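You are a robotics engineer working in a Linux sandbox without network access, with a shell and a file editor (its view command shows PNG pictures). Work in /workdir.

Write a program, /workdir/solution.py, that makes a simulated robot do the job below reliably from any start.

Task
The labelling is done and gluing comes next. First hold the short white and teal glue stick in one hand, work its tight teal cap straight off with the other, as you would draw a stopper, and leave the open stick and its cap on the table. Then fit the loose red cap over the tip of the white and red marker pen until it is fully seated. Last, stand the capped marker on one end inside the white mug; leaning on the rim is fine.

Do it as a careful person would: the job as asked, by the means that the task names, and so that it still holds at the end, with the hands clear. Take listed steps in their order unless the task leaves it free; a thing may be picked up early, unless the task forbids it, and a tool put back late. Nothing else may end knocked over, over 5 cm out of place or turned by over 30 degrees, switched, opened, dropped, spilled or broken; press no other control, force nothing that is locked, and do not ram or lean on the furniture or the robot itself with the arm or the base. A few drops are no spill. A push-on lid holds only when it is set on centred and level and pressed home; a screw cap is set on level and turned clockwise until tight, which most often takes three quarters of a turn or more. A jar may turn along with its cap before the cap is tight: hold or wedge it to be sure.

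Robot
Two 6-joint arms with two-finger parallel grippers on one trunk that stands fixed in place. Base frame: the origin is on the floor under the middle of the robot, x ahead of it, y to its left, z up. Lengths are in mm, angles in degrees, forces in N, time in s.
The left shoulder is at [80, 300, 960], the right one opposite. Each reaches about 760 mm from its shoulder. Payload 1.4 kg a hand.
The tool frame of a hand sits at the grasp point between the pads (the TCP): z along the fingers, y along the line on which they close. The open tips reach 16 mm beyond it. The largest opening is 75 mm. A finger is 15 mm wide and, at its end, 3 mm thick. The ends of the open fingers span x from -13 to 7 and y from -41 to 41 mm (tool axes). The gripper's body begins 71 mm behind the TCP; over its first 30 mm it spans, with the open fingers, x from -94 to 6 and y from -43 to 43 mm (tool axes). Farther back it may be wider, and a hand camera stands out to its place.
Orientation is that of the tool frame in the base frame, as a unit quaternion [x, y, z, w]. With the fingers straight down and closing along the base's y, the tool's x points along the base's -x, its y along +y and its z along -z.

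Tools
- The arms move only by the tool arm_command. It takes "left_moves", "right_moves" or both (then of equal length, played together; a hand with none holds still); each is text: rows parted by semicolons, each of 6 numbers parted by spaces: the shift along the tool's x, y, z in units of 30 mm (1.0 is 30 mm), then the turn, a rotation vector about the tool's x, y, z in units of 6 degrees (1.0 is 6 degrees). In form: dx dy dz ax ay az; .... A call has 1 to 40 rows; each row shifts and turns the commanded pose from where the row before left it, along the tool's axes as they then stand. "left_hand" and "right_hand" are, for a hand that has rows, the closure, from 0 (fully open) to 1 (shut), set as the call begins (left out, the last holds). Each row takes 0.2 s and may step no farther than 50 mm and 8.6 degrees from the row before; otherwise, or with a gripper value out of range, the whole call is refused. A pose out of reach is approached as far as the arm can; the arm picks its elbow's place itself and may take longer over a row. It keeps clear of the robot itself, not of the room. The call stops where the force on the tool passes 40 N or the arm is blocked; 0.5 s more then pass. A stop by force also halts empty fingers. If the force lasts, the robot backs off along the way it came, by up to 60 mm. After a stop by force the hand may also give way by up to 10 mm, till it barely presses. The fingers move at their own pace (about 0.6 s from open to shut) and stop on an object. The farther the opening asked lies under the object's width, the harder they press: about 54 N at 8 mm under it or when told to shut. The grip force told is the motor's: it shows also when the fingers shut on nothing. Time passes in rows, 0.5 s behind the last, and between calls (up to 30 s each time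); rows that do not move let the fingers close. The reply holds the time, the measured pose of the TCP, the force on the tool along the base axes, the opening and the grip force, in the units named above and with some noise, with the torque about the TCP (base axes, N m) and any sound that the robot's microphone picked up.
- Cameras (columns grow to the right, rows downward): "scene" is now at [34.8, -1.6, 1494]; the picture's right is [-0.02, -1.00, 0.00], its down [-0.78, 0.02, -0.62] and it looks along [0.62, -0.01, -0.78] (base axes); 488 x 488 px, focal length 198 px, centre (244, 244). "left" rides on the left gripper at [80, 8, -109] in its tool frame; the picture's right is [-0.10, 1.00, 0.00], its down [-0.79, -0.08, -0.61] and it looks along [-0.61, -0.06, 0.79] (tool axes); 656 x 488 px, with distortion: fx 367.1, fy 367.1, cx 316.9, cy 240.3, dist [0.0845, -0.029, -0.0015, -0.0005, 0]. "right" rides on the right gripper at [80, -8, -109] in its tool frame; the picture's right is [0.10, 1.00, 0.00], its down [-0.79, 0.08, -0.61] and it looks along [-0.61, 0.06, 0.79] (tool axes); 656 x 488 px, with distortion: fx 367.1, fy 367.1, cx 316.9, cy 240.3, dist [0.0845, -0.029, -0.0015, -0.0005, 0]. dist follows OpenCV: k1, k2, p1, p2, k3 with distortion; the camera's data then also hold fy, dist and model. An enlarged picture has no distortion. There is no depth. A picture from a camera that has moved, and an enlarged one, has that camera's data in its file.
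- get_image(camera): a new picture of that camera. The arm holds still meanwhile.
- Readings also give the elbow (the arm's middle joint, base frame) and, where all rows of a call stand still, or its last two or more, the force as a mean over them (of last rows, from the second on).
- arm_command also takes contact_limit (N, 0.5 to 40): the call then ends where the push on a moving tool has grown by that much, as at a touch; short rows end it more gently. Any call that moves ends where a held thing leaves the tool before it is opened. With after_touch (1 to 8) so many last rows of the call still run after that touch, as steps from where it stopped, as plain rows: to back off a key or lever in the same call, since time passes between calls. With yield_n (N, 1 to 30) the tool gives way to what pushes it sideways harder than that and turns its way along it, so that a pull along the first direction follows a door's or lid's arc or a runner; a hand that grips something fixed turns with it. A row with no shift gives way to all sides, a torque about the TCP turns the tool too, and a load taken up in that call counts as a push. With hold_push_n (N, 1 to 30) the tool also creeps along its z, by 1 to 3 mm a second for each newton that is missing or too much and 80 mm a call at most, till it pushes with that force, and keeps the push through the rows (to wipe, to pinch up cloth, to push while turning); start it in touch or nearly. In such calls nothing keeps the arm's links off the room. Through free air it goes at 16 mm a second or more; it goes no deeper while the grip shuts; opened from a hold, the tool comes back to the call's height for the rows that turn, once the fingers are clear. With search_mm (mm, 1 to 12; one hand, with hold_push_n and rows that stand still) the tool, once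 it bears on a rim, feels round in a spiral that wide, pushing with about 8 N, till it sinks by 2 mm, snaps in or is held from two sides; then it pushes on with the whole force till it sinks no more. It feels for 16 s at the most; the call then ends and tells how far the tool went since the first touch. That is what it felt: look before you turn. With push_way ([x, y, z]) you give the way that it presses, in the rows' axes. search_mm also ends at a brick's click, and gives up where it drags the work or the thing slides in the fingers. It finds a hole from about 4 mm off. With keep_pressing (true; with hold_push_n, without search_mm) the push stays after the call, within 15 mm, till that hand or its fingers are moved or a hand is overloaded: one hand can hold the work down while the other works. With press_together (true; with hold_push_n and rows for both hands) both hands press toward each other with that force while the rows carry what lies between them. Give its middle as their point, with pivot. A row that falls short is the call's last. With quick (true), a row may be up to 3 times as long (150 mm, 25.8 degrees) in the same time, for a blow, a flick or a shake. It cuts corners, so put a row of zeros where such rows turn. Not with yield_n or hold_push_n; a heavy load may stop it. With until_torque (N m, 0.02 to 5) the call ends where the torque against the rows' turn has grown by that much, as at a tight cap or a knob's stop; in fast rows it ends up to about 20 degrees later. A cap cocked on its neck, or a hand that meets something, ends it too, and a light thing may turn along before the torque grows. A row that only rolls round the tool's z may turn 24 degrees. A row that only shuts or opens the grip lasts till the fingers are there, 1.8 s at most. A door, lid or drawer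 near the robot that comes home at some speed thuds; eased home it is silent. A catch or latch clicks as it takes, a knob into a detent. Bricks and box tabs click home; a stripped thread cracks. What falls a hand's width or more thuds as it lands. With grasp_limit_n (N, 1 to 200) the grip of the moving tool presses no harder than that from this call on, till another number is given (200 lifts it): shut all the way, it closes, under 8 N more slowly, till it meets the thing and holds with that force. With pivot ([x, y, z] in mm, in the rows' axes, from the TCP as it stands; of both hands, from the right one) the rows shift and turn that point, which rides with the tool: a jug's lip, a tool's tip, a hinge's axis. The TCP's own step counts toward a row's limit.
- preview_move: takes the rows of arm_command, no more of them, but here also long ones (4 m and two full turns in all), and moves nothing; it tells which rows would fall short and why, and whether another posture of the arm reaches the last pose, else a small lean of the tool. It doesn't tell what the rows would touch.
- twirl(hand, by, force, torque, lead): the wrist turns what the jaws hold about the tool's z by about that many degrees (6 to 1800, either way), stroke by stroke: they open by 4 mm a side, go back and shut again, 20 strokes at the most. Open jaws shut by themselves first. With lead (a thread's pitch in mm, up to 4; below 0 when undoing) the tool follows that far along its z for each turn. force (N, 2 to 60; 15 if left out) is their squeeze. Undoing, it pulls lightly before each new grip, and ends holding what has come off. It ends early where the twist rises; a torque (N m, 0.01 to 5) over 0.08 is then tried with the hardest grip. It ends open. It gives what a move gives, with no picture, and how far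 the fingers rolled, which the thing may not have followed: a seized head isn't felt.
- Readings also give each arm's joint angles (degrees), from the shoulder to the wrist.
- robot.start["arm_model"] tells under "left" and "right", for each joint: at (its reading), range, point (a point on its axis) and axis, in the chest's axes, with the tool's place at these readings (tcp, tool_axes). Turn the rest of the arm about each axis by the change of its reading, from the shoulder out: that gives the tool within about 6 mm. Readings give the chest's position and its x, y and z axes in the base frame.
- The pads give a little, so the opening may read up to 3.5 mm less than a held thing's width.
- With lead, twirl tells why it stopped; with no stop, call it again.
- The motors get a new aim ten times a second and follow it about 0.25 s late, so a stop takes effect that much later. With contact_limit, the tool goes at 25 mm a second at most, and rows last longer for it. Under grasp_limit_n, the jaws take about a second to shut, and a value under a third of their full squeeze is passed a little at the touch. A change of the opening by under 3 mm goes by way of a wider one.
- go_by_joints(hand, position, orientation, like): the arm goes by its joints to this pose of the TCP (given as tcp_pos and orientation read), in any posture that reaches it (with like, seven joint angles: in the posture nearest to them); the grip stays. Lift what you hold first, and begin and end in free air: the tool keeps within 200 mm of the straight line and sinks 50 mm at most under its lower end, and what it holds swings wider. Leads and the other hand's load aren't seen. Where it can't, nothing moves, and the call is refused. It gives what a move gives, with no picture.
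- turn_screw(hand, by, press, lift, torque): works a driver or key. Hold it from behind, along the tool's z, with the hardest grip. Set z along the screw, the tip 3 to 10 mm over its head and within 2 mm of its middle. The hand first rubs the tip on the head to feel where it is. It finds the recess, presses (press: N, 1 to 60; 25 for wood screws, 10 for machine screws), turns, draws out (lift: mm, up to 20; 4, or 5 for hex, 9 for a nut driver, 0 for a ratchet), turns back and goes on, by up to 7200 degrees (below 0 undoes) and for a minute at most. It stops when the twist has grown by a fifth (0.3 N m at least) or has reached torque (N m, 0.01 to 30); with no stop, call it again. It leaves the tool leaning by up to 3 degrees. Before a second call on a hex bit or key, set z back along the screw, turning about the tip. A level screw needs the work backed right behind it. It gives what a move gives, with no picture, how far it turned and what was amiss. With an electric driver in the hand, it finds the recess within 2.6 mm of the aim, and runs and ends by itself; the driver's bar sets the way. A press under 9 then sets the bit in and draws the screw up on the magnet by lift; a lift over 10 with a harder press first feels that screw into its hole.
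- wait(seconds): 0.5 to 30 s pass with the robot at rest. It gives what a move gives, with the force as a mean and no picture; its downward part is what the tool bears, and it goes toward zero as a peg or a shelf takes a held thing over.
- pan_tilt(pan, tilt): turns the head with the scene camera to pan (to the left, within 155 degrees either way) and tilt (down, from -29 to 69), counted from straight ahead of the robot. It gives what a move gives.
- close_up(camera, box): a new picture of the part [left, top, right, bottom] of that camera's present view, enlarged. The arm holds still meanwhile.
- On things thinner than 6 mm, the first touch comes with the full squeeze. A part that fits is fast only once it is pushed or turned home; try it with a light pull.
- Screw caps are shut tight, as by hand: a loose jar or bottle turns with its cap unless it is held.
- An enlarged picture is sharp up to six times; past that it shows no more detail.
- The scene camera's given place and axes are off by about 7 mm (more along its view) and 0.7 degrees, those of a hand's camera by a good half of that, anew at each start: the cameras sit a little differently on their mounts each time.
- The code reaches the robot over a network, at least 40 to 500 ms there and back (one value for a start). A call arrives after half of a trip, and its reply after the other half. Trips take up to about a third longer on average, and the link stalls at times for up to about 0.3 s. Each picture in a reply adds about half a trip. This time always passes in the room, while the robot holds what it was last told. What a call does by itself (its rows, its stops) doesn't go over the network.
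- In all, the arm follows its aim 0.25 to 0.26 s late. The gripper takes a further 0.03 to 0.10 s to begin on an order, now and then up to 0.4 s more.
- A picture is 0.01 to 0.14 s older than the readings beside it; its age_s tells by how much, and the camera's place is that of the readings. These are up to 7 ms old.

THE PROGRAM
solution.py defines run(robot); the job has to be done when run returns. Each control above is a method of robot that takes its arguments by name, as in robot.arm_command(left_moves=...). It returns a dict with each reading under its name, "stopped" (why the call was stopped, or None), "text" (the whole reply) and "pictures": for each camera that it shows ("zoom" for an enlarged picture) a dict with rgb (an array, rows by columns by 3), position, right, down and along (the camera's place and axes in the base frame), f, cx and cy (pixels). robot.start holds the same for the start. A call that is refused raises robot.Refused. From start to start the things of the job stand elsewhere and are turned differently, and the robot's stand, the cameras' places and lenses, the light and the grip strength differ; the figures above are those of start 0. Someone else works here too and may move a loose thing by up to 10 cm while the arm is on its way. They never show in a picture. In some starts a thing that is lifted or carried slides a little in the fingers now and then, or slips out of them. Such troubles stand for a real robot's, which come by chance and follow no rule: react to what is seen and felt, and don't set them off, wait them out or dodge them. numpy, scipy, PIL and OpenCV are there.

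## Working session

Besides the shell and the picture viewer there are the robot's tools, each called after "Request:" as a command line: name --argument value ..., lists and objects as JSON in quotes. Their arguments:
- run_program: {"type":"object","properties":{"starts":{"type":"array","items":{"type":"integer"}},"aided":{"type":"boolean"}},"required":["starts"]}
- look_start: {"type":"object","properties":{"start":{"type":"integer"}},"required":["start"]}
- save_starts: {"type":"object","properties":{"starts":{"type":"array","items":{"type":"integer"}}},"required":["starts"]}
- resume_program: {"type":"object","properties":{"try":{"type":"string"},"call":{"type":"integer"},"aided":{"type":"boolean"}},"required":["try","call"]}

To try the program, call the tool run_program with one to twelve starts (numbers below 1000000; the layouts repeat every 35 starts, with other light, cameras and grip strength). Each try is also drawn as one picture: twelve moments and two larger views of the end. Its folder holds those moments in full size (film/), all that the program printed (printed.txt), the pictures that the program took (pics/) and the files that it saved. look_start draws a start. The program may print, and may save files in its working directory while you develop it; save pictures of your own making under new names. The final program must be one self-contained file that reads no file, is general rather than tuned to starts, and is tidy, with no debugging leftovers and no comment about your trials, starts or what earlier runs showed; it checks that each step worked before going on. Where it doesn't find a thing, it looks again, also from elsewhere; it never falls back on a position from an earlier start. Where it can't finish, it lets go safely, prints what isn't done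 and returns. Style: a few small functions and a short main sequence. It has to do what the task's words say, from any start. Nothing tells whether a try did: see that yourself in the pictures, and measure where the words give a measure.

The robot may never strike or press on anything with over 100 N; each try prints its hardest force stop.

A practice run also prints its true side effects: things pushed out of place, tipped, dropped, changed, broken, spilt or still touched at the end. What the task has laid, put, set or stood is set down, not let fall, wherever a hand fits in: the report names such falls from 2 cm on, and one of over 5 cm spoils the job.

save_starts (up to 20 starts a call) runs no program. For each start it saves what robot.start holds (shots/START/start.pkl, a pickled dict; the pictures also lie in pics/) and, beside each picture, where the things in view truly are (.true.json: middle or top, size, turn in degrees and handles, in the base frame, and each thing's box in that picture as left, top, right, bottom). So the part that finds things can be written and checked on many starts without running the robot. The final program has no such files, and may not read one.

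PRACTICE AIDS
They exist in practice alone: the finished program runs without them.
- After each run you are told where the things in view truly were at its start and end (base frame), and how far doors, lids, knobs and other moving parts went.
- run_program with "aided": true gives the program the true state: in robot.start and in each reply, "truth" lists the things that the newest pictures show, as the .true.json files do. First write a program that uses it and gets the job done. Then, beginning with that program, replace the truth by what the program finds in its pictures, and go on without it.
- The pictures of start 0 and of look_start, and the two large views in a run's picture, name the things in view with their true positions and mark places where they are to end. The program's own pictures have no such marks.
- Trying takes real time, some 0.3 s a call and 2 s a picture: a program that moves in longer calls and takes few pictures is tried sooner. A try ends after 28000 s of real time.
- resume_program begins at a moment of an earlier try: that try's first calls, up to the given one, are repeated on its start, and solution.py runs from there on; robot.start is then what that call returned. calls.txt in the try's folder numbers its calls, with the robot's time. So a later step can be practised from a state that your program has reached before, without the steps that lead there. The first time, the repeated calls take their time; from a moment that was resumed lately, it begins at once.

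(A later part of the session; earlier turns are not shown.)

```bash
cd /workdir && cat build.sh && wc -l src/* && cat src/a_geo.py src/b_vis.py
```

```text
#!/bin/sh
cd /workdir; cat src/[a-e]_*.py "$@" > solution.py; python -m py_compile solution.py; rm -rf __pycache__
  137 src/a_geo.py
  227 src/b_vis.py
  130 src/c_hand.py
  185 src/d_bench.py
  239 src/e_job.py
  918 total
"""Open the glue stick, cap the marker and stand it in the mug.

The scene camera finds the things, the hand cameras guide each grasp, and every
step is checked before the next begins. Lengths are in mm, angles in degrees.
"""
from itertools import product
from typing import NamedTuple

import cv2
import numpy as np
from numpy.linalg import norm
from scipy.spatial import cKDTree
from scipy.spatial.transform import Rotation
from scipy.stats import siegelslopes

X, Y, Z = np.eye(3)
CIRCLE = np.array([[np.cos(angle), np.sin(angle), 0] for angle in np.radians(range(0, 360, 10))])
TABLE, WORK_HEIGHT, TRAVEL_HEIGHT = 750, 860, 895
OPEN = 45
MUG_DESCENT, SAG = 120, 8
SHOULDER, NECK, NIB = 98.4, 117, 17
FACING = {1: np.array([0.82, 0, -0.57]), -1: np.array([-0.21, 0, -0.98])}
MUG_RADIUS, MUG_HEIGHT, MUG_FLOOR = 40.2, 95, 8


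class Shape(NamedTuple):
    """A round thing. Its place for the fingers and its parts (from, to, radius, coloured) count from one end."""
    name: str
    colour: str
    hold: float
    parts: tuple


BARREL = ((0, 9, 8.16, True), (9, 98.4, 8.5, False))
MARKER = Shape("marker", "red", 25, BARREL + ((98.4, NECK, 6.12, True), (NECK, NECK + NIB, 1.85, True)))
CAPPED_MARKER = Shape("capped marker", "red", 25, BARREL + ((98.4, 140.4, 8.1, True),))
RED_CAP = Shape("red cap", "red", 11, ((0, 42, 8.1, True),))
GLUE_CAP = Shape("glue cap", "teal", 11, ((0, 27.8, 9.85, True),))
GLUE = Shape("glue stick", "teal", 11, GLUE_CAP.parts + ((27.8, 79.4, 10.3, False), (79.4, 88, 9.85, True)))
OPEN_GLUE = Shape("open glue stick", "teal", 25, ((0, 8.6, 9.85, True), (8.6, 60.2, 10.3, False),
                                                  (60.2, 72, 8.5, True), (72, 82, 7.5, False)))

# Outline of an open finger as its own camera sees it (tool frame).
FINGER_OUTLINE = np.array([[4.9, 45.2, -11.2], [6.2, 39.85, 13.7], [4.5, 37.9, 15.4],
                           [-4.4, 37.4, 13.7], [-19.3, 37.6, -1.1]])
# Balls that cover a hand with half-open fingers and its camera: x, y, z, radius (tool frame).
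HAND_BALLS = np.array([[-4, 26, 3, 12], [-4, -26, 3, 12], [-25, 25, -40, 25], [-25, -25, -40, 25],
                       [-44, 0, -105, 55], [-44, 0, -170, 50], [80, 0, -115, 32]])


class Trouble(Exception):
    """A step did not work out."""


# ---------------------------------------------------------------- geometry

def unit(v):
    return v / (norm(v, axis=-1, keepdims=True) + 1e-12)


def across(v, axis):
    """The part of v that is square to a unit axis."""
    return v - axis * (v @ axis)


def turn(vector):
    return Rotation.from_rotvec(vector, degrees=True).as_matrix()


def turn_between(a, b):
    return Rotation.from_matrix(b @ a.T).as_rotvec(degrees=True)


class Pose(NamedTuple):
    p: np.ndarray
    R: np.ndarray

    def moved(self, shift, spin=(0, 0, 0)):
        return Pose(self.p + shift, turn(spin) @ self.R)

    def toward(self, other, share):
        return self.moved((other.p - self.p) * share, turn_between(self.R, other.R) * share)


class Rod(NamedTuple):
    """Where a round thing is: its held end and the direction to its other end."""
    shape: Shape
    end: np.ndarray
    axis: np.ndarray

    @property
    def length(self):
        return self.shape.parts[-1][1]

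    @property
    def radius(self):
        return self.shape.parts[0][2]

    @property
    def middle(self):
        return self.at(self.length / 2)

    def at(self, distance):
        return self.end + self.axis * distance

    def moved(self, shift):
        return self._replace(end=self.end + shift)

    def in_tool(self, pose):
        return Rod(self.shape, (self.end - pose.p) @ pose.R, self.axis @ pose.R)

    def in_base(self, pose):
        return Rod(self.shape, pose.p + pose.R @ self.end, pose.R @ self.axis)


def tool_axes(axis, tilt, facing=-Z):
    """Tool axes for holding a rod: fingers along `facing`, then leant toward the rod's axis by `tilt`."""
    fingers = unit(across(facing, axis))
    return np.column_stack([axis, np.cross(fingers, axis), fingers]) @ turn(Y * tilt)


def reach_margin(side, pose):
    """How far a pose lies inside an arm's reach and joint ranges (mm or degrees, whichever is least)."""
    wrist = pose.p - pose.R @ [44, 0, 166.3] - [60, 300 * side, 960]
    out = unit(across(wrist, Z))
    normal, fingers = np.cross(Z, out), pose.R[:, 2]
    link = unit(across(fingers, normal))
    far, high = (wrist - 74 * link) @ out - 20, (wrist - 74 * link) @ Z
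    bend = np.arccos(np.clip((far ** 2 + high ** 2 - 264 ** 2 - 252 ** 2) / (2 * 264 * 252), -1, 1))
    shoulder = np.degrees(np.arctan2(far, high) - np.arctan2(252 * np.sin(bend), 264 + 252 * np.cos(bend)))
    elbow = np.degrees(bend) + 13.75
    pitch = np.degrees(np.arctan2(link @ out, link @ Z)) % 360 - shoulder - elbow
    yaw = np.degrees(np.arcsin(fingers @ normal))
    roll = np.degrees(np.arccos(np.clip(np.cross(normal, link) @ pose.R[:, 0], -1, 1)))
    return min(516 - np.hypot(far, high), 118 - shoulder, 165 - elbow, 88 - abs(pitch), 88 - abs(yaw), 118 - roll)


# ---------------------------------------------------------------- seeing

def sample(image, points):
    points = points.astype(np.float32)
    return cv2.remap(image, points[..., 0], points[..., 1], cv2.INTER_LINEAR)


class View:
    """A picture without distortion, with its camera's place."""

    def __init__(self, reply):
        picture, = reply["pictures"].values()
        self.f, self.centre = picture["f"], np.array([picture["cx"], picture["cy"]])
        self.eye = np.array(picture["position"], float)
        self.axes = np.column_stack([picture["right"], picture["down"], picture["along"]])
        rgb = np.ascontiguousarray(picture["rgb"], np.float32)
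        valid = np.ones(rgb.shape[:2], np.float32)
        if "dist" in picture:
            lens = np.array([[self.f, 0, picture["cx"]], [0, picture["fy"], picture["cy"]], [0, 0, 1]])
            rgb, valid = (cv2.undistort(image, lens, np.array(picture["dist"], float)) for image in (rgb, valid))
        self.rgb = cv2.GaussianBlur(rgb, (0, 0), 0.7)
        self.valid = cv2.erode(valid, np.ones((11, 11)), borderValue=0)
        red, green, blue = np.log(self.rgb + 6).transpose(2, 0, 1)
        self.redness = redness = red - green - np.clip(np.median(red - green), 0.1, 0.45)
        blueness = blue - green - np.clip(np.median(blue - green), -0.6, -0.2)
        odd = (np.hypot(redness, blueness) > 0.35) | (green < np.median(green) - 0.9)
        self.masks = {"red": np.float32(redness > 0.45), "teal": np.float32((redness < -0.52) & (blueness < 0.3)),
                      "not table": np.float32(odd)}

    def depth(self, points):
        return (points - self.eye) @ self.axes[:, 2]

    def project(self, points):
        local = (points - self.eye) @ self.axes
        return self.centre + self.f * local[..., :2] / local[..., 2:]

    def ray(self, pixels):
        return (pixels - self.centre) / self.f @ self.axes[:, :2].T + self.axes[:, 2]

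    def at_height(self, pixels, height):
        ray = self.ray(pixels)
        return self.eye + ray * (height - self.eye[2]) / ray[..., 2:]

    def normals(self, points, tangents):
        """Directions in the picture that are square to the edges through these points."""
        return unit(self.project(points + 0.1 * tangents) - self.project(points)) @ [[0, 1], [-1, 0]]

    def shows(self, pixels):
        return sample(self.valid, pixels[None])[0] > 0.99

    def patches(self, colour):
        contours, _ = cv2.findContours(np.uint8(self.masks[colour]), cv2.RETR_EXTERNAL, cv2.CHAIN_APPROX_NONE)
        return [contour[:, 0].astype(float) for contour in contours if cv2.contourArea(contour) > 15]

    def edges(self, colour):
        """Edge points of the patches of one colour, to a fraction of a pixel, and their outward normals."""
        patches = self.patches(colour)
        points = np.vstack(patches)
        normals = unit(np.vstack([np.roll(p, -2, 0) - np.roll(p, 2, 0) for p in patches])) @ [[0, 1], [-1, 0]]
        steps = np.arange(-3, 3.1, 0.5)
        change = np.diff(sample(self.rgb, points[:, None] + steps[:, None] * normals[:, None]), axis=1)
        weight = (4 * (change @ [1, -1.35, 0]) ** 2 + (change ** 2).sum(2)) ** 1.5 + 1e-9
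        points += normals * (weight @ (steps[1:] - 0.25) / weight.sum(1))[:, None]
        shown = self.shows(points)
        return points[shown], normals[shown]

    def contrast(self, points, tangents, blur, channel):
        """How fast the brightness changes across the edges through these points."""
        light = cv2.GaussianBlur(np.log(self.rgb[..., channel] + 10), (0, 0), blur)
        slope = sample(np.dstack(np.gradient(light)[::-1]), self.project(points))
        return (slope * self.normals(points, tangents)).sum(-1)


def outline(view, rod, step=0.8):
    """The visible edges of a rod's coloured parts: points, their pixels and their outward normals."""
    sight = view.eye - rod.end
    front = unit(across(sight, rod.axis))
    flank = np.cross(rod.axis, front)
    parts = ((0, 0, 0, False),) + rod.shape.parts + ((0, 0, 0, False),)
    edges = []
    for before, (start, stop, radius, coloured), after in zip(parts, parts[1:], parts[2:]):
        if not coloured:
            continue
        half = np.arccos(min(radius / (sight @ front), 0.9))
        for sign, where, (_, _, next_radius, next_coloured) in ((-1, start, before), (1, stop, after)):
            out = front * np.cos(half) + sign * flank * np.sin(half)
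            edges.append((rod.at(np.arange(start + step / 2, stop, step)[:, None]) + radius * out, out, rod.axis))
            faces_us = sign * (sight @ rod.axis - where) > 0
            ring = max(radius, next_radius) if faces_us else radius
            arc = (half, 2 * np.pi - half) if faces_us and next_radius < radius - 2 else (-half, half)
            angle = np.arange(*arc, step / ring)
            aside = np.abs(np.sin(angle)) * ring
            angle = angle[(aside <= radius) & (aside >= next_radius * next_coloured), None]
            edges.append((rod.at(where) + ring * (front * np.cos(angle) + flank * np.sin(angle)),
                          sign * rod.axis, flank * np.cos(angle) - front * np.sin(angle)))
    points, outward, tangents = np.concatenate([np.broadcast_arrays(*edge) for edge in edges], axis=1)
    pixels, normals = view.project(points), view.normals(points, tangents)
    normals *= np.sign(((view.project(points + 0.1 * outward) - pixels) * normals).sum(1))[:, None]
    return points, pixels, normals


def slide(view, rod):
    """Shift a rod a little across the view to where its outline encloses its colour best."""
    _, pixels, normals = outline(view, rod, 2)
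    scale = view.f / view.depth(rod.middle)
    shifts = np.mgrid[-14:15:2, -14:15:2].reshape(2, -1).T
    pixels = pixels + scale * shifts[:, None]
    mask = view.masks[rod.shape.colour]
    score = sum(sample(mask, pixels - normals * scale * width) - sample(mask, pixels + normals * scale * width)
                for width in (1.5, 4)).mean(1)
    return score.max(), rod.moved(view.axes[:, :2] @ shifts[score.argmax()])


def fit(view, rod, play, swing):
    """Fit a rod to the picture's edges, trusting the guess to `play` mm and `swing` degrees.

    Returns the share of its outline that lies on edges, and the fitted rod."""
    seen, seen_normals = view.edges(rod.shape.colour)
    if len(seen) < 10:
        return 0, rod
    guess = rod
    trust = np.diag(np.r_[np.ones(3) / play, np.ones(3) / np.radians(swing)] ** 2)
    for slack in np.r_[np.geomspace(4 * view.f / view.depth(rod.middle), 0.7, 10), 0.7, 0.7]:
        points, pixels, normals = outline(view, rod)
        near = 2 + slack
        apart, pair = cKDTree(np.c_[pixels, near * normals]).query(np.c_[seen, near * seen_normals])
        miss = ((seen - pixels[pair]) * normals[pair]).sum(1)
        local = (points[pair] - view.eye) @ view.axes
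        slope = np.c_[normals[pair], -(normals[pair] * local[:, :2]).sum(1) / local[:, 2]]
        slope = slope * view.f / local[:, 2:] @ view.axes.T
        slope = np.c_[slope, np.cross(points[pair] - rod.middle, slope)]
        weight = 0.1 * (apart < 3 * near) / (slack * (1 + (miss / slack) ** 2)) ** 2
        back = np.r_[guess.middle - rod.middle, np.cross(rod.axis, guess.axis)]
        change = np.linalg.solve(slope.T * weight @ slope + trust, slope.T * weight @ miss + trust @ back)
        axis = turn(np.degrees(change[3:])) @ rod.axis
        rod = Rod(rod.shape, rod.middle + change[:3] - axis * rod.length / 2, axis)
    shown = view.shows(pixels)
    found = cKDTree(np.c_[seen, 2 * seen_normals]).query(np.c_[pixels, 2 * normals])[0] < 2
    return (found & shown).sum() / max(shown.sum(), 60), rod


def best_fit(view, guesses, play, swing, least):
    likely = sorted((slide(view, rod) for rod in guesses), key=lambda pair: -pair[0])[:5]
    share, rod = max((fit(view, rod, play, swing) for _, rod in likely), key=lambda pair: pair[0], default=(0, None))
    return rod if share >= least else None


def spot(view, *expected, within=30, least=0.3):
    """The rod as the picture shows it near where it is expected, or None."""
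    guesses, shape = [], expected[0].shape
    for rod, patch, (start, stop, _, coloured) in product(expected, view.patches(shape.colour), shape.parts):
        part = rod.at((start + stop) / 2)
        shift = view.eye + view.ray(patch.mean(0)) * view.depth(part) - part
        if coloured and norm(shift) < within:
            guesses.append(rod.moved(shift))
    return best_fit(view, [*expected, *guesses], 15, 5, least) if view.patches(shape.colour) else None


def on_table(view, shape):
    """The thing wherever it lies or stands on the table in this picture, or None."""
    model = Rod(shape, np.zeros(3), X)
    lying = [Rod(shape, Z * model.radius, turn(Z * yaw) @ X) for yaw in np.arange(0, 360, 7.5)]
    standing = [Rod(shape, Z * model.length, -Z)] * (model.length < 50)
    guesses = []
    for patch in view.patches(shape.colour):
        if 12 < norm(np.ptp(view.at_height(patch, TABLE), axis=0)) < 130:
            for rod, (start, stop, _, _) in product(standing + lying, shape.parts[::2]):
                part = rod.at((start + stop) / 2)
                guesses.append(rod.moved(view.at_height(patch.mean(0), TABLE + part[2]) - part))
    return best_fit(view, guesses, 6, 3, 0.7)


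def joint(view, cap):
    """How the marker's neck lies to the cap's mouth, from the width and middle of the red along the cap's line.

    Returns the direction that the picture measures in, the offset and kink that way, and the gap."""
    side = unit(np.cross(cap.at(cap.length) - view.eye, cap.axis))
    along, aside = np.arange(-45, 85, 0.5), np.arange(-45, 45, 0.1)
    red = sample(view.redness, view.project(cap.at(cap.length + along[:, None, None]) + aside[:, None] * side)) > 0.4
    _, labels, boxes, _ = cv2.connectedComponentsWithStats(np.uint8(red))
    red &= ((boxes[:, 0] > 0) & (boxes[:, 0] + boxes[:, 2] < len(aside)) & (boxes[:, 4] > 1000))[labels]
    first, last = aside[red.argmax(1)], aside[::-1][red[:, ::-1].argmax(1)]
    width, middle = (last - first) * red.any(1), (first + last) / 2
    wide = np.flatnonzero(width > 0.89 * np.sort(width)[-10])
    rim = max(np.split(wide, np.flatnonzero(np.diff(wide) > 3) + 1), key=len)
    if len(rim) < 10:
        raise Trouble("the red cap is not in sight")
    beyond = np.flatnonzero((width > 7) & (along > along[rim[-1]] + 2))
    neck = beyond[abs(width[beyond] - np.median(width[beyond])) < 1] if len(beyond) else rim[-1:]
    gap = along[neck[-1]] - along[rim[-1]] - (NECK - SHOULDER)
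    lines = [siegelslopes(middle[rows], along[rows] - along[rim[-1]] - max(gap, 0))
             for rows in (rim[-44:-2], neck[-36:-2] if len(neck) > 10 else rim[-44:-2])]
    kink, offset = np.subtract(lines[1][:2], lines[0][:2])
    return side, offset, kink, gap


def mug_rim(view, near, within):
    """The middle of the mug's rim, which shows as a bright ring over a round foot, or None."""
    best = np.array([*near[:2], TABLE + MUG_HEIGHT])
    blur = 0.9 * view.f / view.depth(best)
    for step, span in ((3, within), (0.7, 5)):
        steps = np.arange(-span, span + 0.1, step)
        rims = best + np.array(list(product(steps, steps, [0])))[:, None]
        edges = (view.contrast(rims + CIRCLE * radius - Z * depth, np.cross(Z, CIRCLE), blur, 2)
                 for radius, depth in ((MUG_RADIUS - 5, 0), (MUG_RADIUS, 0), (MUG_RADIUS - 3, MUG_HEIGHT - 6)))
        inner, outer, foot = (edge / (np.abs(edge) + 0.01) for edge in edges)
        score = inner.mean(1) - outer.mean(1) - 0.5 * foot[:, CIRCLE[:, 0] < 0].mean(1)
        best = rims[score.argmax(), 0]
    return best if score.max() > 1.15 else None


def camera_shift(view, pose):
    """How far a hand's camera sits from its given place (tool axes), judged by the open fingers."""
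    points, tangents = [], []
    for side in (1, -1):
        corners = FINGER_OUTLINE * [1, side, 1]
        for a, b, count in zip(corners, corners[1:], (12, 4, 6, 8)):
            points += [a + (b - a) * (i + 0.5) / count for i in range(count)]
            tangents += [side * unit(b - a)] * count
    best = np.zeros(3)
    for step, count, blur in ((1.25, 12, 1.8), (0.25, 6, 1)):
        shifts = best + step * np.array(list(product(range(-count, count + 1), repeat=3)))
        edge = view.contrast(pose.p + (points - shifts[:, None]) @ pose.R.T, tangents @ pose.R.T, blur, 0)
        best = shifts[(edge / np.sqrt(np.abs(edge) + 0.005)).mean(1).argmax()]
    return best
```

```bash
cd /workdir && cat src/c_hand.py src/d_bench.py
```

```text
# ---------------------------------------------------------------- moving

class Hand:
    """One arm: its measured pose, the pose that it is told to hold (aim) and what it carries (load)."""

    def __init__(self, robot, name, side):
        self.robot, self.name, self.side = robot, name, side
        self.heard = ""
        self.read(robot.wait(seconds=0.5))
        self.aim = self.pose
        self.mount = self.load = None

    def read(self, reply):
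        self.pose = Pose(np.array(reply[self.name + "_tcp_pos"], float),
                         Rotation.from_quat(reply[self.name + "_orientation"]).as_matrix())
        self.gap = reply[self.name + "_finger_gap"]
        self.heard += str(reply.get("heard") or "")

    @property
    def held(self):
        return self.load.in_base(self.pose)

    def outward(self, point):
        return unit(across(point - [60, 300 * self.side, 0], Z))

    def placing(self, rod, facing=-Z):
        """The pose that brings the load to where this rod is, with the fingers toward `facing`."""
        R = tool_axes(rod.axis, 0, facing) @ tool_axes(self.load.axis, 0, Z).T
        return Pose(rod.end - R @ self.load.end, R)

    def look(self):
        self.read(self.robot.wait(seconds=0.5))
        view = View(self.robot.get_image(camera=self.name))
        p, R = self.pose
        if self.mount is None:
            self.mount = Pose((view.eye - p) @ R + camera_shift(view, self.pose), R.T @ view.axes)
        view.eye, view.axes = p + R @ self.mount.p, R @ self.mount.R
        return view

    def check_load(self):
        """Make sure that the load is still there, and see how it has slid or swung in the fingers."""
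        view, (shape, end, axis) = self.look(), self.load
        if abs(self.gap - 2 * self.load.radius) > 4:
            raise Trouble(f"the {self.name} hand does not hold the {shape.name}")
        swung = [Rod(shape, turn(Y * angle) @ across(end, Y), turn(Y * angle) @ unit(across(axis, Y)))
                 for angle in (0, -12, 12, -24, 24)]
        rod = spot(view, *(rod.in_base(self.pose) for rod in swung), within=20)
        if rod:
            self.load = rod.in_tool(self.pose)

    def grip(self, gap):
        self.read(self.robot.arm_command(**{self.name + "_moves": "; ".join(["0 0 0 0 0 0"] * 5),
                                            self.name + "_hand": 1 - gap / 75}))

    def release(self):
        self.grip(min(self.gap + 5, OPEN))
        self.grip(OPEN)
        self.load = None

    def go(self, pose, step=30):
        move({self: pose}, step)

    def nudge(self, pose):
        """Move by what is missing to a pose, keeping the lead that the soft joints need."""
        self.go(self.aim.moved(pose.p - self.pose.p, turn_between(self.pose.R, pose.R)), 10)

    def settle(self, pose, tries=3):
        for _ in range(tries):
            if norm(pose.p - self.pose.p) > 1.5 or norm(turn_between(self.pose.R, pose.R)) > 1.5:
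                self.nudge(pose)

    def circle(self, axis, radii):
        """Circle round the aim, to work the joints' friction loose or to feel for an opening."""
        up = unit(across(Z, axis))
        play({self: [self.aim.moved(turn(axis * 60 * i) @ up * radius) for i, radius in enumerate(radii)]})

    def lower(self, farthest, way=-Z):
        """Lower the load until it rests on something and the arm stops following. Returns how far it went."""
        start, lags = self.pose.p, []
        while len(lags) < 2 or lags[-1] < min(lags[-4:]) + 5:
            if 4 * len(lags) > farthest + 15:
                raise Trouble(f"the {self.load.shape.name} met nothing to rest on")
            self.go(self.aim.moved(way * 4))
            lags.append((self.aim.p - self.pose.p) @ way)
        self.go(self.aim.moved(-way * 7))
        return (self.pose.p - start) @ way


def play(paths):
    """Run one hand or both through lists of poses, in one call. Tells whether all were within reach."""
    moves = {}
    for hand, path in paths.items():
        rows = [np.r_[(b.p - a.p) @ a.R / 30, turn_between(a.R, b.R) @ a.R / 6]
                for a, b in zip([hand.aim] + path, path + path[-1:])]
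        moves[hand.name + "_moves"] = "; ".join(" ".join(f"{value:.5f}" for value in row) for row in rows)
    reply = hand.robot.arm_command(**moves)
    reached = not any("out of reach" in key for key in reply)
    for hand, path in paths.items():
        hand.read(reply)
        hand.aim = path[-1] if reached and not reply["stopped"] else hand.pose
    for hand in paths:
        if hand.load and hand.gap < 5:
            raise Trouble(f"the {hand.load.shape.name} slipped out of the {hand.name} hand")
    if reply["stopped"]:
        raise Trouble(f"a move ended early: {reply['stopped']}")
    return reached


def move(goals, step=30):
    """Take one hand or both straight to their goals, `step` mm a row. Tells whether they were within reach."""
    count = max(max(norm(goal.p - hand.aim.p) / step, norm(turn_between(hand.aim.R, goal.R)) / 6)
                for hand, goal in goals.items())
    shares = np.linspace(0, 1, int(min(count + 1.999, 40)))[1:]
    paths = {hand: [hand.aim.toward(goal, share) for share in shares] for hand, goal in goals.items()}
    return play(paths) if len(shares) else True


def travel(goals):
    """Take one hand or both to their goals, above all that stands on the table."""
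    def raised(hand, pose):
        up = Z * max(TRAVEL_HEIGHT - pose.p[2], 0)
        options = [pose.moved(up - hand.outward(pose.p) * back) for back in (0, 20, 40, 60)]
        return max(options, key=lambda option: min(reach_margin(hand.side, option), 3))

    if not (move({hand: raised(hand, hand.aim) for hand in goals}, 20)
            and move({hand: raised(hand, goal) for hand, goal in goals.items()})
            and move(goals, 20)):
        raise Trouble("a hand did not get to where it was sent")


# ---------------------------------------------------------------- the table

class Bench:
    """The robot at the table, with its latest overview of what is there."""

    def __init__(self, robot):
        self.robot = robot
        self.hands = self.left, self.right = Hand(robot, "left", 1), Hand(robot, "right", -1)
        robot.pan_tilt(pan=0, tilt=55)
        self.scene = View(robot.get_image(camera="scene"))
        travel({hand: Pose(np.array([330, 420 * hand.side, 930]), tool_axes(-X, 0)) for hand in self.hands})
        for hand in self.hands:
            hand.look()
            hand.grip(OPEN)

    def zoom(self, point, half):
        size = min(half * self.scene.f / self.scene.depth(point), 200)
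        middle = np.clip(self.scene.project(point), size, len(self.scene.rgb) - size)
        return View(self.robot.close_up(camera="scene", box=[int(v) for v in np.r_[middle - size, middle + size]]))

    def park(self):
        travel({hand: Pose(np.array([440, 390 * hand.side, 920]), tool_axes(-Y * hand.side, 25, turn(Y * -25) @ -Z))
                for hand in self.hands})

    def survey(self):
        """With the hands aside, map the covered part of the table and what stands up from it."""
        self.park()
        view = self.overview = self.zoom(np.array([570, 0, TABLE]), 340)
        self.mug = mug_rim(view, (700, 50), 250)
        grid = np.mgrid[200:900:6, -450:450:6, TABLE:TABLE + 1].T[0]
        pixels = view.project(grid)
        covered = [grid[sample((1 - view.masks["not table"]) * view.valid, pixels) < 0.5]]
        solid, standing = [np.zeros(3)], True
        for height in range(5, 100, 10):
            standing &= sample(view.masks["red"] + view.masks["teal"], view.project(grid + Z * height)) > 0.5
            solid.append(grid[standing] + Z * height)
        if self.mug is not None:
            covered += [self.mug - Z * MUG_HEIGHT + CIRCLE * radius for radius in (30, 70)]
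            solid += [self.mug - Z * depth + CIRCLE * radius for depth, radius in ((0, 40), (20, 65), (50, 70), (80, 55))]
        self.covered, self.solid = cKDTree(np.vstack(covered)), cKDTree(np.vstack(solid))

    def views(self):
        """Pictures of the table: the overview, then closer ones, then from the hands."""
        self.survey()
        yield self.overview
        for x, y in product((400, 700), (0, 250, -250)):
            yield self.zoom(np.array([x, y, TABLE]), 190)
        for hand in self.hands:
            travel({hand: Pose(np.array([500, 200 * hand.side, 940]), tool_axes(-X, 0))})
            yield hand.look()
            yield self.zoom(np.array([500, 480 * hand.side, TABLE]), 230)

    def find(self, shape):
        for view in self.views():
            rod = on_table(view, shape)
            if rod:
                along = np.clip((self.solid.data - rod.end) @ rod.axis, 0, rod.length)
                self.solid = cKDTree(self.solid.data[norm(self.solid.data - rod.at(along[:, None]), axis=1) > 35])
                return rod
        raise Trouble(f"the {shape.name} is nowhere to be seen")

    def find_mug(self):
        for view in self.views():
            rim = mug_rim(view, (700, 50), 330) if self.mug is None else self.mug
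            if rim is not None:
                return rim
        raise Trouble("the mug is nowhere to be seen")

    def room(self, rod):
        """How much bare table lies round a rod's place."""
        return self.covered.query([[x, y, TABLE] for x, y, _ in (rod.end, rod.middle, rod.at(rod.length))])[0].min()

    def ease(self, hand, pose):
        """How well a pose lies within reach and clear of other things; below zero it does not."""
        gaps = self.solid.query(pose.p + HAND_BALLS[:, :3] @ pose.R.T)[0] - HAND_BALLS[:, 3]
        return min(reach_margin(hand.side, pose), gaps.min() / 3)


# ---------------------------------------------------------------- taking and laying down

def stands(rod):
    return rod.axis[2] < -0.7


def end_grasp(rod, facing=-Z, tilt=30):
    """The hold near a rod's end that leaves its other end free to work on."""
    depth = 0 if stands(rod) else 6.5
    return Pose(rod.at(rod.shape.hold) - unit(across(facing, rod.axis)) * depth,
                tool_axes(rod.axis, tilt, facing))


def working_grasps(hand, rod):
    if stands(rod):
        return [end_grasp(rod._replace(axis=-Z), turn(Z * yaw) @ hand.outward(rod.end), tilt)
                for tilt, yaw in product((55, 49), (0, 20, -20, 40, -40))]
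    return [end_grasp(rod).moved(0, Z * skew) for skew in (0, 6, -6, 12, -12)]


def plain_grasps(hand, rod):
    if stands(rod):
        return working_grasps(hand, rod)
    return [Pose(rod.at(rod.length * share) + Z * 8, tool_axes(rod.axis * way, tilt))
            for share, tilt, way in product((0.45, 0.25, 0.65), (0, 20, -20), (1, -1))]


def easiest(bench, hands, rod, grasps):
    """The first grasp that is easy enough, or else the easiest: its ease, hand and pose."""
    options = [(min(bench.ease(hand, pose), bench.ease(hand, pose.moved(Z * 75)), 4), hand, pose)
               for hand in hands for pose in grasps(hand, rod)]
    return max(options, key=lambda option: option[0])


def close_in(hand, rod, grasp, back):
    """From 75 mm `back` of a grasp, go in by the hand's camera and take hold."""
    wanted = rod.in_tool(grasp)
    where = -wanted.end @ wanted.axis
    for distance, within in ((30, 50), (0, 15), (None, 10)):
        seen = spot(hand.look(), rod, within=within)
        if not seen or norm(seen.middle - rod.middle) > within or seen.axis @ rod.axis < 0.96:
            raise Trouble(f"the {rod.shape.name} is not where it was")
        spin = 0 * Z if stands(rod) else np.degrees(np.cross(grasp.R @ wanted.axis, seen.axis))
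        rod, grasp = seen, grasp.moved(0, spin)
        grasp = grasp.moved(rod.at(where) - wanted.in_base(grasp).at(where))
        if distance is not None:
            hand.settle(grasp.moved(back * distance))
    if norm(grasp.p - hand.pose.p) > 3:
        hand.settle(grasp, 2)
    if norm(grasp.p - hand.pose.p) > 6:
        raise Trouble(f"the {hand.name} hand does not get at the {rod.shape.name}")
    hand.grip(0)
    hand.load = wanted
    hand.check_load()


def take(hand, rod, grasp):
    travel({hand: grasp.moved(Z * 75)})
    close_in(hand, rod, grasp, Z)
    hand.go(hand.aim.moved(Z * 60), 12)
    hand.check_load()


def fetch(bench, hand, shape):
    """Get a thing into a hand by its end. If it lies badly for that, lay it somewhere better first."""
    if hand.load and hand.load.shape is shape:
        return
    rod = bench.find(shape)
    ease, _, grasp = easiest(bench, [hand], rod, working_grasps)
    if ease < 1:
        ease, helper, grasp = easiest(bench, [free for free in bench.hands if not free.load], rod, plain_grasps)
        if ease < -2:
            raise Trouble(f"no hand gets at the {shape.name}")
        take(helper, rod, grasp)
        lay_down(bench, helper, hand)
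        rod = bench.find(shape)
        _, _, grasp = easiest(bench, [hand], rod, working_grasps)
    take(hand, rod, grasp)


def free_place(bench, hand, next_hand):
    """The pose that sets a hand's load on bare table, handy for `next_hand`."""
    load, options = hand.load, []
    for x, y, yaw in product(range(260, 620, 20), range(-260, 270, 40), (0, 40)):
        point = np.array([x, y, TABLE])
        if load.length < 50 and load.axis[2] > 0.64:
            rod, facing = Rod(load.shape, point + Z * load.length, -Z), hand.outward(point)
        else:
            axis = turn(Z * (180 + (90 - yaw) * next_hand.side)) @ X
            rod, facing = Rod(load.shape, point + Z * load.radius - axis * load.length / 2, axis), -Z
        pose = hand.placing(rod, facing)
        next_pose = end_grasp(rod, next_hand.outward(point), 55) if stands(rod) else end_grasp(rod)
        ease = min((bench.room(rod) - 35) / 3, bench.ease(hand, pose), bench.ease(next_hand, next_pose), 12)
        options.append((ease - np.hypot(x - 400, y - 120 * next_hand.side) / 100 - yaw / 40, pose))
    return max(options, key=lambda option: option[0])[1]


def lay_down(bench, hand, next_hand):
    bench.survey()
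    hand.check_load()
    travel({hand: free_place(bench, hand, next_hand).moved(Z * 28)})
    hand.check_load()
    hand.lower(60)
    hand.release()
    hand.go(hand.aim.moved(Z * 60), 12)
```

```bash
cd /workdir && cat src/e_job.py dev/dbg.py dev/ed.py dev/tr.sh
```

```text
# ---------------------------------------------------------------- working with both hands

def meeting_poses(bench, left_pose):
    """Where the hands work face to face; left_pose gives the left one's pose for the right one's rod."""
    left, right = bench.hands
    options = []
    for x, y in product(range(370, 520, 20), range(-190, -60, 20)):
        rod = Rod(right.load.shape, np.array([x, y, WORK_HEIGHT]), Y)
        poses = {right: right.placing(rod, FACING[-1]), left: left_pose(rod)}
        ease = min(bench.ease(hand, pose.moved(Y * play)) for hand, pose in poses.items() for play in (-40, 0, 40))
        behind = bench.overview.project(rod.end + np.mgrid[-35:36:5, -20:120:5, 0:1].T[0])
        red_behind = sample(bench.overview.masks["red"], behind).mean()
        options.append((min(ease, 10) - 100 * red_behind + x / 200, poses))
    return max(options, key=lambda option: option[0])[1]


def strain(lined_up, way, sound):
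    """Press the hands together (or pull them apart) ever harder, keeping them in line.

    Tells whether the parts gave way, with the sound or by a long way."""
    start = {hand: hand.pose.p for hand in lined_up}
    for hand in lined_up:
        hand.heard = ""
    for _ in range(32):
        drift = across(sum(hand.pose.p - pose.p for hand, pose in lined_up.items()) / 2, way)
        reached = move({hand: hand.aim.moved(-3 * hand.side * way - drift, 1.3 * turn_between(hand.pose.R, pose.R))
                        for hand, pose in lined_up.items()}, 3)
        if sound in hand.heard or sum(hand.side * way @ (start[hand] - hand.pose.p) for hand in lined_up) > 45:
            return True
        if not reached:
            break
    return False


def open_glue(bench):
    left, right = bench.hands
    if left.load:
        lay_down(bench, left, right)
    fetch(bench, right, GLUE)

    def body(glue):
        return Rod(OPEN_GLUE, glue.at(glue.length), -glue.axis)

    poses = meeting_poses(bench, lambda glue: end_grasp(body(glue), FACING[1]))
    travel({right: poses[right], left: poses[left].moved(Y * 120 - FACING[1] * 75)})
    right.check_load()
    grasp = end_grasp(body(right.held), FACING[1])
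    left.go(grasp.moved(-FACING[1] * 75), 20)
    close_in(left, right.held, grasp, -FACING[1])
    if not strain({hand: hand.pose for hand in bench.hands}, -right.held.axis, "pop"):
        raise Trouble("the glue cap did not come off")
    left.load, right.load = body(left.load), right.load._replace(shape=GLUE_CAP)


def put_away_glue(bench):
    """Set both parts of the glue stick down."""
    for hand in bench.hands:
        if hand.load:
            lay_down(bench, hand, hand)


def misfit(bench):
    """How the marker's neck lies to the cap's mouth, from two cameras: offset, turn and gap."""
    left, right = bench.hands
    sides, offsets, angles = [], [], []
    for view in (right.look(), bench.zoom(right.held.at(60), 120)):
        cap, marker = (spot(view, hand.held, within=40, least=0.25) for hand in (right, left))
        if not (cap and marker):
            raise Trouble("the marker's tip and its cap are not both in sight")
        mouth, neck = cap.at(cap.length), marker.at(NECK)
        side = unit(np.cross(mouth - view.eye, cap.axis))
        sides.append(unit(across(side, right.held.axis)))
        offsets.append(side @ (neck - mouth))
        angles.append(unit(np.cross(neck - view.eye, marker.axis)) @ cap.axis)
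    axis = right.held.axis
    offset, angle = (np.linalg.solve(sides + [axis], values + [0]) for values in (offsets, angles))
    gap = (view.ray(view.project(neck)) - view.ray(view.project(mouth))) @ axis * view.depth(right.held.middle)
    return offset, np.degrees(np.cross(axis, angle)), gap


def line_up(bench, gap_wanted):
    """Bring the cap's mouth in line with the marker, at a distance from its neck. Returns the error found."""
    right = bench.right
    offset, spin, gap = misfit(bench)
    lever = right.held.at(right.load.length + gap) - right.pose.p
    axis = turn(spin) @ right.held.axis
    shift = offset + lever - turn(spin) @ lever + axis * (gap - gap_wanted)
    start, aim = right.pose, right.aim.moved(shift, spin)
    if gap > NIB - 3 > gap_wanted:
        for share in np.linspace(0, 1, 7):
            right.nudge(start.moved(shift - axis * (gap - gap_wanted) * (1 - share), spin))
    right.go(aim, 4)
    right.circle(axis, np.linspace(8, 0, 24))
    return max(norm(offset), norm(spin))


def enter_neck(bench):
    """Feel the cap on to the marker's neck. Returns the poses at which the two were in line."""
    right = bench.right
    for _ in range(4):
        if line_up(bench, NIB + 8) < 6:
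            break
    for _ in range(3):
        line_up(bench, 7)
        lined_up, axis, aim = {hand: hand.pose for hand in bench.hands}, right.held.axis, right.aim
        right.go(aim.moved(axis * 14), 3)
        right.circle(axis, np.r_[np.linspace(3, 9, 38), 0])
        right.circle(axis, np.linspace(9, 0, 39))
        right.go(aim.moved(axis * 29), 3)
        bench.left.read(bench.robot.wait(seconds=0.5))
        if misfit(bench)[2] < -5:
            return lined_up
        right.go(aim, 3)
        right.circle(axis, np.linspace(8, 0, 24))
        bench.left.read(bench.robot.wait(seconds=0.5))
    raise Trouble("the cap does not go over the marker's neck")


def cap_marker(bench):
    left, right = bench.hands
    fetch(bench, right, RED_CAP)
    fetch(bench, left, MARKER)
    poses = meeting_poses(bench, lambda cap: left.placing(Rod(MARKER, cap.at(cap.length + NECK), -Y), FACING[1]))
    travel({right: poses[right].moved(-Y * 55), left: poses[left].moved(Y * 60)})
    for hand in bench.hands:
        hand.check_load()
    cap = right.held
    left.go(left.placing(Rod(MARKER, cap.at(cap.length) + Y * (NECK + 55), -Y), FACING[1]), 10)
    for hand in bench.hands:
        hand.circle(Y, np.linspace(8, 0, 24))
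    lined_up = enter_neck(bench)
    snapped = strain(lined_up, right.held.axis, "snap")
    move({hand: Pose(hand.pose.p, pose.R) for hand, pose in lined_up.items()}, 5)
    if not snapped or misfit(bench)[2] > -15:
        raise Trouble("the red cap did not snap home")
    left.load = left.load._replace(shape=CAPPED_MARKER)
    right.release()
    right.go(right.aim.moved(-right.pose.R[:, 2] * 70), 12)


# ---------------------------------------------------------------- the mug

def over_mug(bench, hand, rim):
    """The most upright place for the marker, cap down just over the mug, from which the hand can lower it in."""
    options = []
    for lean, yaw in product(range(0, 30, 5), (0, -15, 15)):
        facing = turn(Z * yaw) @ hand.outward(rim)
        axis = unit(facing * np.tan(np.radians(lean)) - Z)
        bottom = rim + axis * (MUG_HEIGHT - MUG_FLOOR) / 2 / -axis[2] - Z * (MUG_HEIGHT - MUG_FLOOR) / 2
        pose = hand.placing(Rod(CAPPED_MARKER, bottom - axis * hand.load.length, axis), facing)
        poses = [pose, pose.moved(-axis * MUG_DESCENT)]
        options.append((min(*(reach_margin(hand.side, pose) for pose in poses), 18), poses[1]))
    return max(options, key=lambda option: option[0])[1]


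def stand_in_mug(bench):
    hand = bench.left
    fetch(bench, hand, CAPPED_MARKER)
    rim = bench.find_mug()
    hand.check_load()
    pose = over_mug(bench, hand, rim)
    planned = hand.load.in_base(pose)
    hand.go(hand.aim.moved(Z * max(pose.p[2] - hand.aim.p[2], 0)))
    hand.go(pose.moved(Z * 15))

    def watch():
        view = bench.zoom(rim + Z * 50, 140)
        seen = mug_rim(view, rim, 12)
        if seen is None:
            raise Trouble("the mug is not where it was")
        return view, seen

    for _ in range(5):
        hand.check_load()
        view, seen = watch()
        marker = spot(view, hand.held, within=60)
        if not marker:
            raise Trouble("the marker is not in sight over the mug")
        height = hand.held.at(marker.length)[2] - SAG
        miss = planned.at(marker.length) + seen - rim - view.at_height(view.project(marker.at(marker.length)), height)
        if norm(miss[:2]) < 4:
            break
        hand.settle(hand.pose.moved(miss))
    gone = hand.lower(MUG_DESCENT + 40, planned.axis)
    watch()
    if gone < MUG_DESCENT - 35:
        raise Trouble("the marker did not go down into the mug")
    hand.release()
    hand.go(hand.aim.moved(-hand.pose.R[:, 2] * 100), 10)
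    bench.park()
    view, seen = watch()
    tops = [view.at_height(patch, TABLE + 135) for patch in view.patches("red")]
    if not any(norm((top - seen)[:, :2], axis=1).min() < 70 for top in tops):
        raise Trouble("the marker does not show in the mug")


# ---------------------------------------------------------------- the job

STEPS = (("open the glue stick", open_glue),
         ("leave the glue stick and its cap on the table", put_away_glue),
         ("cap the marker", cap_marker),
         ("stand the marker in the mug", stand_in_mug))


def recover(bench):
    """After trouble: end any strain, open the hands that hold nothing of their own, and draw them apart."""
    left, right = bench.hands
    reply = bench.robot.wait(seconds=1)
    for hand in bench.hands:
        hand.read(reply)
    move({hand: hand.pose for hand in bench.hands}, 5)
    for hand in bench.hands:
        if not hand.load or abs(hand.gap - 2 * hand.load.radius) > 8:
            hand.release()
    if left.load and right.load and left.load.shape is right.load.shape:
        left.release()
    if norm(left.pose.p - right.pose.p) < 180:
        move({hand: hand.aim.moved(Y * hand.side * 50) for hand in bench.hands}, 4)


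def attempt(bench, step, tries=5):
    for number in range(tries):
        try:
            if number:
                recover(bench)
            step(bench)
            return True
        except (Trouble, bench.robot.Refused) as trouble:
            print("Trouble:", trouble)
    return False


def run(robot):
    bench = Bench(robot)
    for index, (_, step) in enumerate(STEPS):
        if not attempt(bench, step):
            print("Not done:", "; ".join(words for words, _ in STEPS[index:]))
            return
    print("Done.")

# ================= development only
import pickle, time, sys, traceback
np.set_printoptions(precision=2, suppress=True, linewidth=220)
LOGF=open('trace.txt','w'); REPL=[]; VIEWS=[]; TRUTH={}
def log(*a): print(f'[{len(REPL)}]',*a,file=LOGF,flush=True)
class Spy:
    def __init__(s,r): s._r=r; s.Refused=r.Refused; s.start=r.start; TRUTH.update({t['name']:t for t in r.start.get('truth',[])})
    def __getattr__(s,n):
        f=getattr(s._r,n)
        def call(**kw):
            r=f(**kw); REPL.append((n,kw,{k:v for k,v in r.items() if k!='pictures'}))
            TRUTH.update({t['name']:dict(t,call=len(REPL)) for t in r.get('truth',[])})
            extra={k:v for k,v in r.items() if not k.startswith(('left_','right_','chest','head','left joints','right joints')) and k not in('text','pictures','truth','clock') and v is not None}
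            if extra and n in('arm_command','wait'): log('   EXTRA',extra)
            return r
        return call
def true(*names):
    for n in names:
        t=TRUTH.get(n)
        if t: log('      TRUE',n,t['centre'],'yaw',t['yaw'],'tilt',t['tilt'],t['foot_top_z'],'@',t.get('call'))
_play=play
def play(paths,**o):
    try: return _play(paths,**o)
    finally:
        r=REPL[-1][2]; who='<'.join([f.name for f in traceback.extract_stack()[-2:-8:-1] if f.name not in('go','move','run','wrapper','<module>') and f.name[0]!='_'][:3])
        for h,g in paths.items():
            g=g[-1]; log(' mv',h.name[0],who,'at',h.pose.p.round(1).tolist(),'lead',(g.p-h.pose.p).round(1).tolist(),turn_between(h.pose.R,g.R).round(1).tolist(),'F',r.get(h.name+'_wrist_force'),'gap',h.gap,'marg %.0f'%reach_margin(h.side,g))
_best=best_fit; _fit=fit; SH=[]
def fit(*a):
    r=_fit(*a); SH.append(r); return r
def best_fit(view,guesses,play,swing,least):
    SH.clear(); r=_best(view,guesses,play,swing,least)
    if SH:
        s,q=max(SH,key=lambda x:x[0]); log('   fit',q.shape.name,'share %.2f'%s,'OK' if r else 'REJECT','end',q.end,'axis',q.axis.round(3).tolist())
        VIEWS.append((view.call,view.eye,view.axes,tuple(q.shape),q.end,q.axis,s))
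    return r
def _wrap(name,after=()):
    f=globals()[name]
    def wrapper(*a,**k):
        r=f(*a,**k); log('  ',name.upper(),r if not isinstance(r,dict) else [v.p for v in r.values()]); true(*after); return r
    globals()[name]=wrapper
_wrap('misfit',('marker pen','marker pen cap')); _wrap('mug_rim',('marker pen cap','mug')); _wrap('meeting_poses'); _wrap('strain')
_cl=Hand.check_load
def _check(s): _cl(s); log('   LOAD',s.name,s.load.shape.name,s.load.end,s.load.axis,'gap',s.gap,'held mid',s.held.middle)
Hand.check_load=_check
_print=print
def print(*a,**k):
    if 'file' not in k: log('PRINT',*a); a=(f'[{len(REPL)}]',)+a
    _print(*a,**k)
_vi=View.__init__
def _init(s,reply): _vi(s,reply); s.call=len(REPL)
View.__init__=_init
_run=run
def run(robot):
    t=time.time()
    try: _run(Spy(robot))
    except Exception: log(traceback.format_exc()); print('CRASH',traceback.format_exc()[-300:])
    finally:
        pickle.dump((REPL,VIEWS),open('log.pkl','wb')); log('real %.0f s'%(time.time()-t))
import glob
def sub(a,b,n=1):
    hits=[f for f in sorted(glob.glob('/workdir/src/*.py'))+['/workdir/dev/dbg.py'] if a in open(f).read()]
    assert len(hits)==1,(hits,a[:70])
    s=open(hits[0]).read(); assert n is None or s.count(a)==n,(s.count(a),a[:70])
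    open(hits[0],'w').write(s.replace(a,b))
def block(start,stop,new):
    hits=[f for f in sorted(glob.glob('/workdir/src/*.py')) if start in open(f).read()]
    assert len(hits)==1,(hits,start)
    s=open(hits[0]).read(); a=s.index(start); b=s.index(stop,a+1) if stop else len(s)
    open(hits[0],'w').write(s[:a]+new+s[b:])
#!/bin/sh
# tr.sh RUN FROM TO [regex]
awk -F'[][]' -v a=$2 -v b=$3 '$2>=a && $2<=b' /workdir/runs/$1/trace.txt | grep -E "${4:-.}" | sed 's/<attempt//; s/, /,/g; s/  */ /g' | cut -c1-165
```

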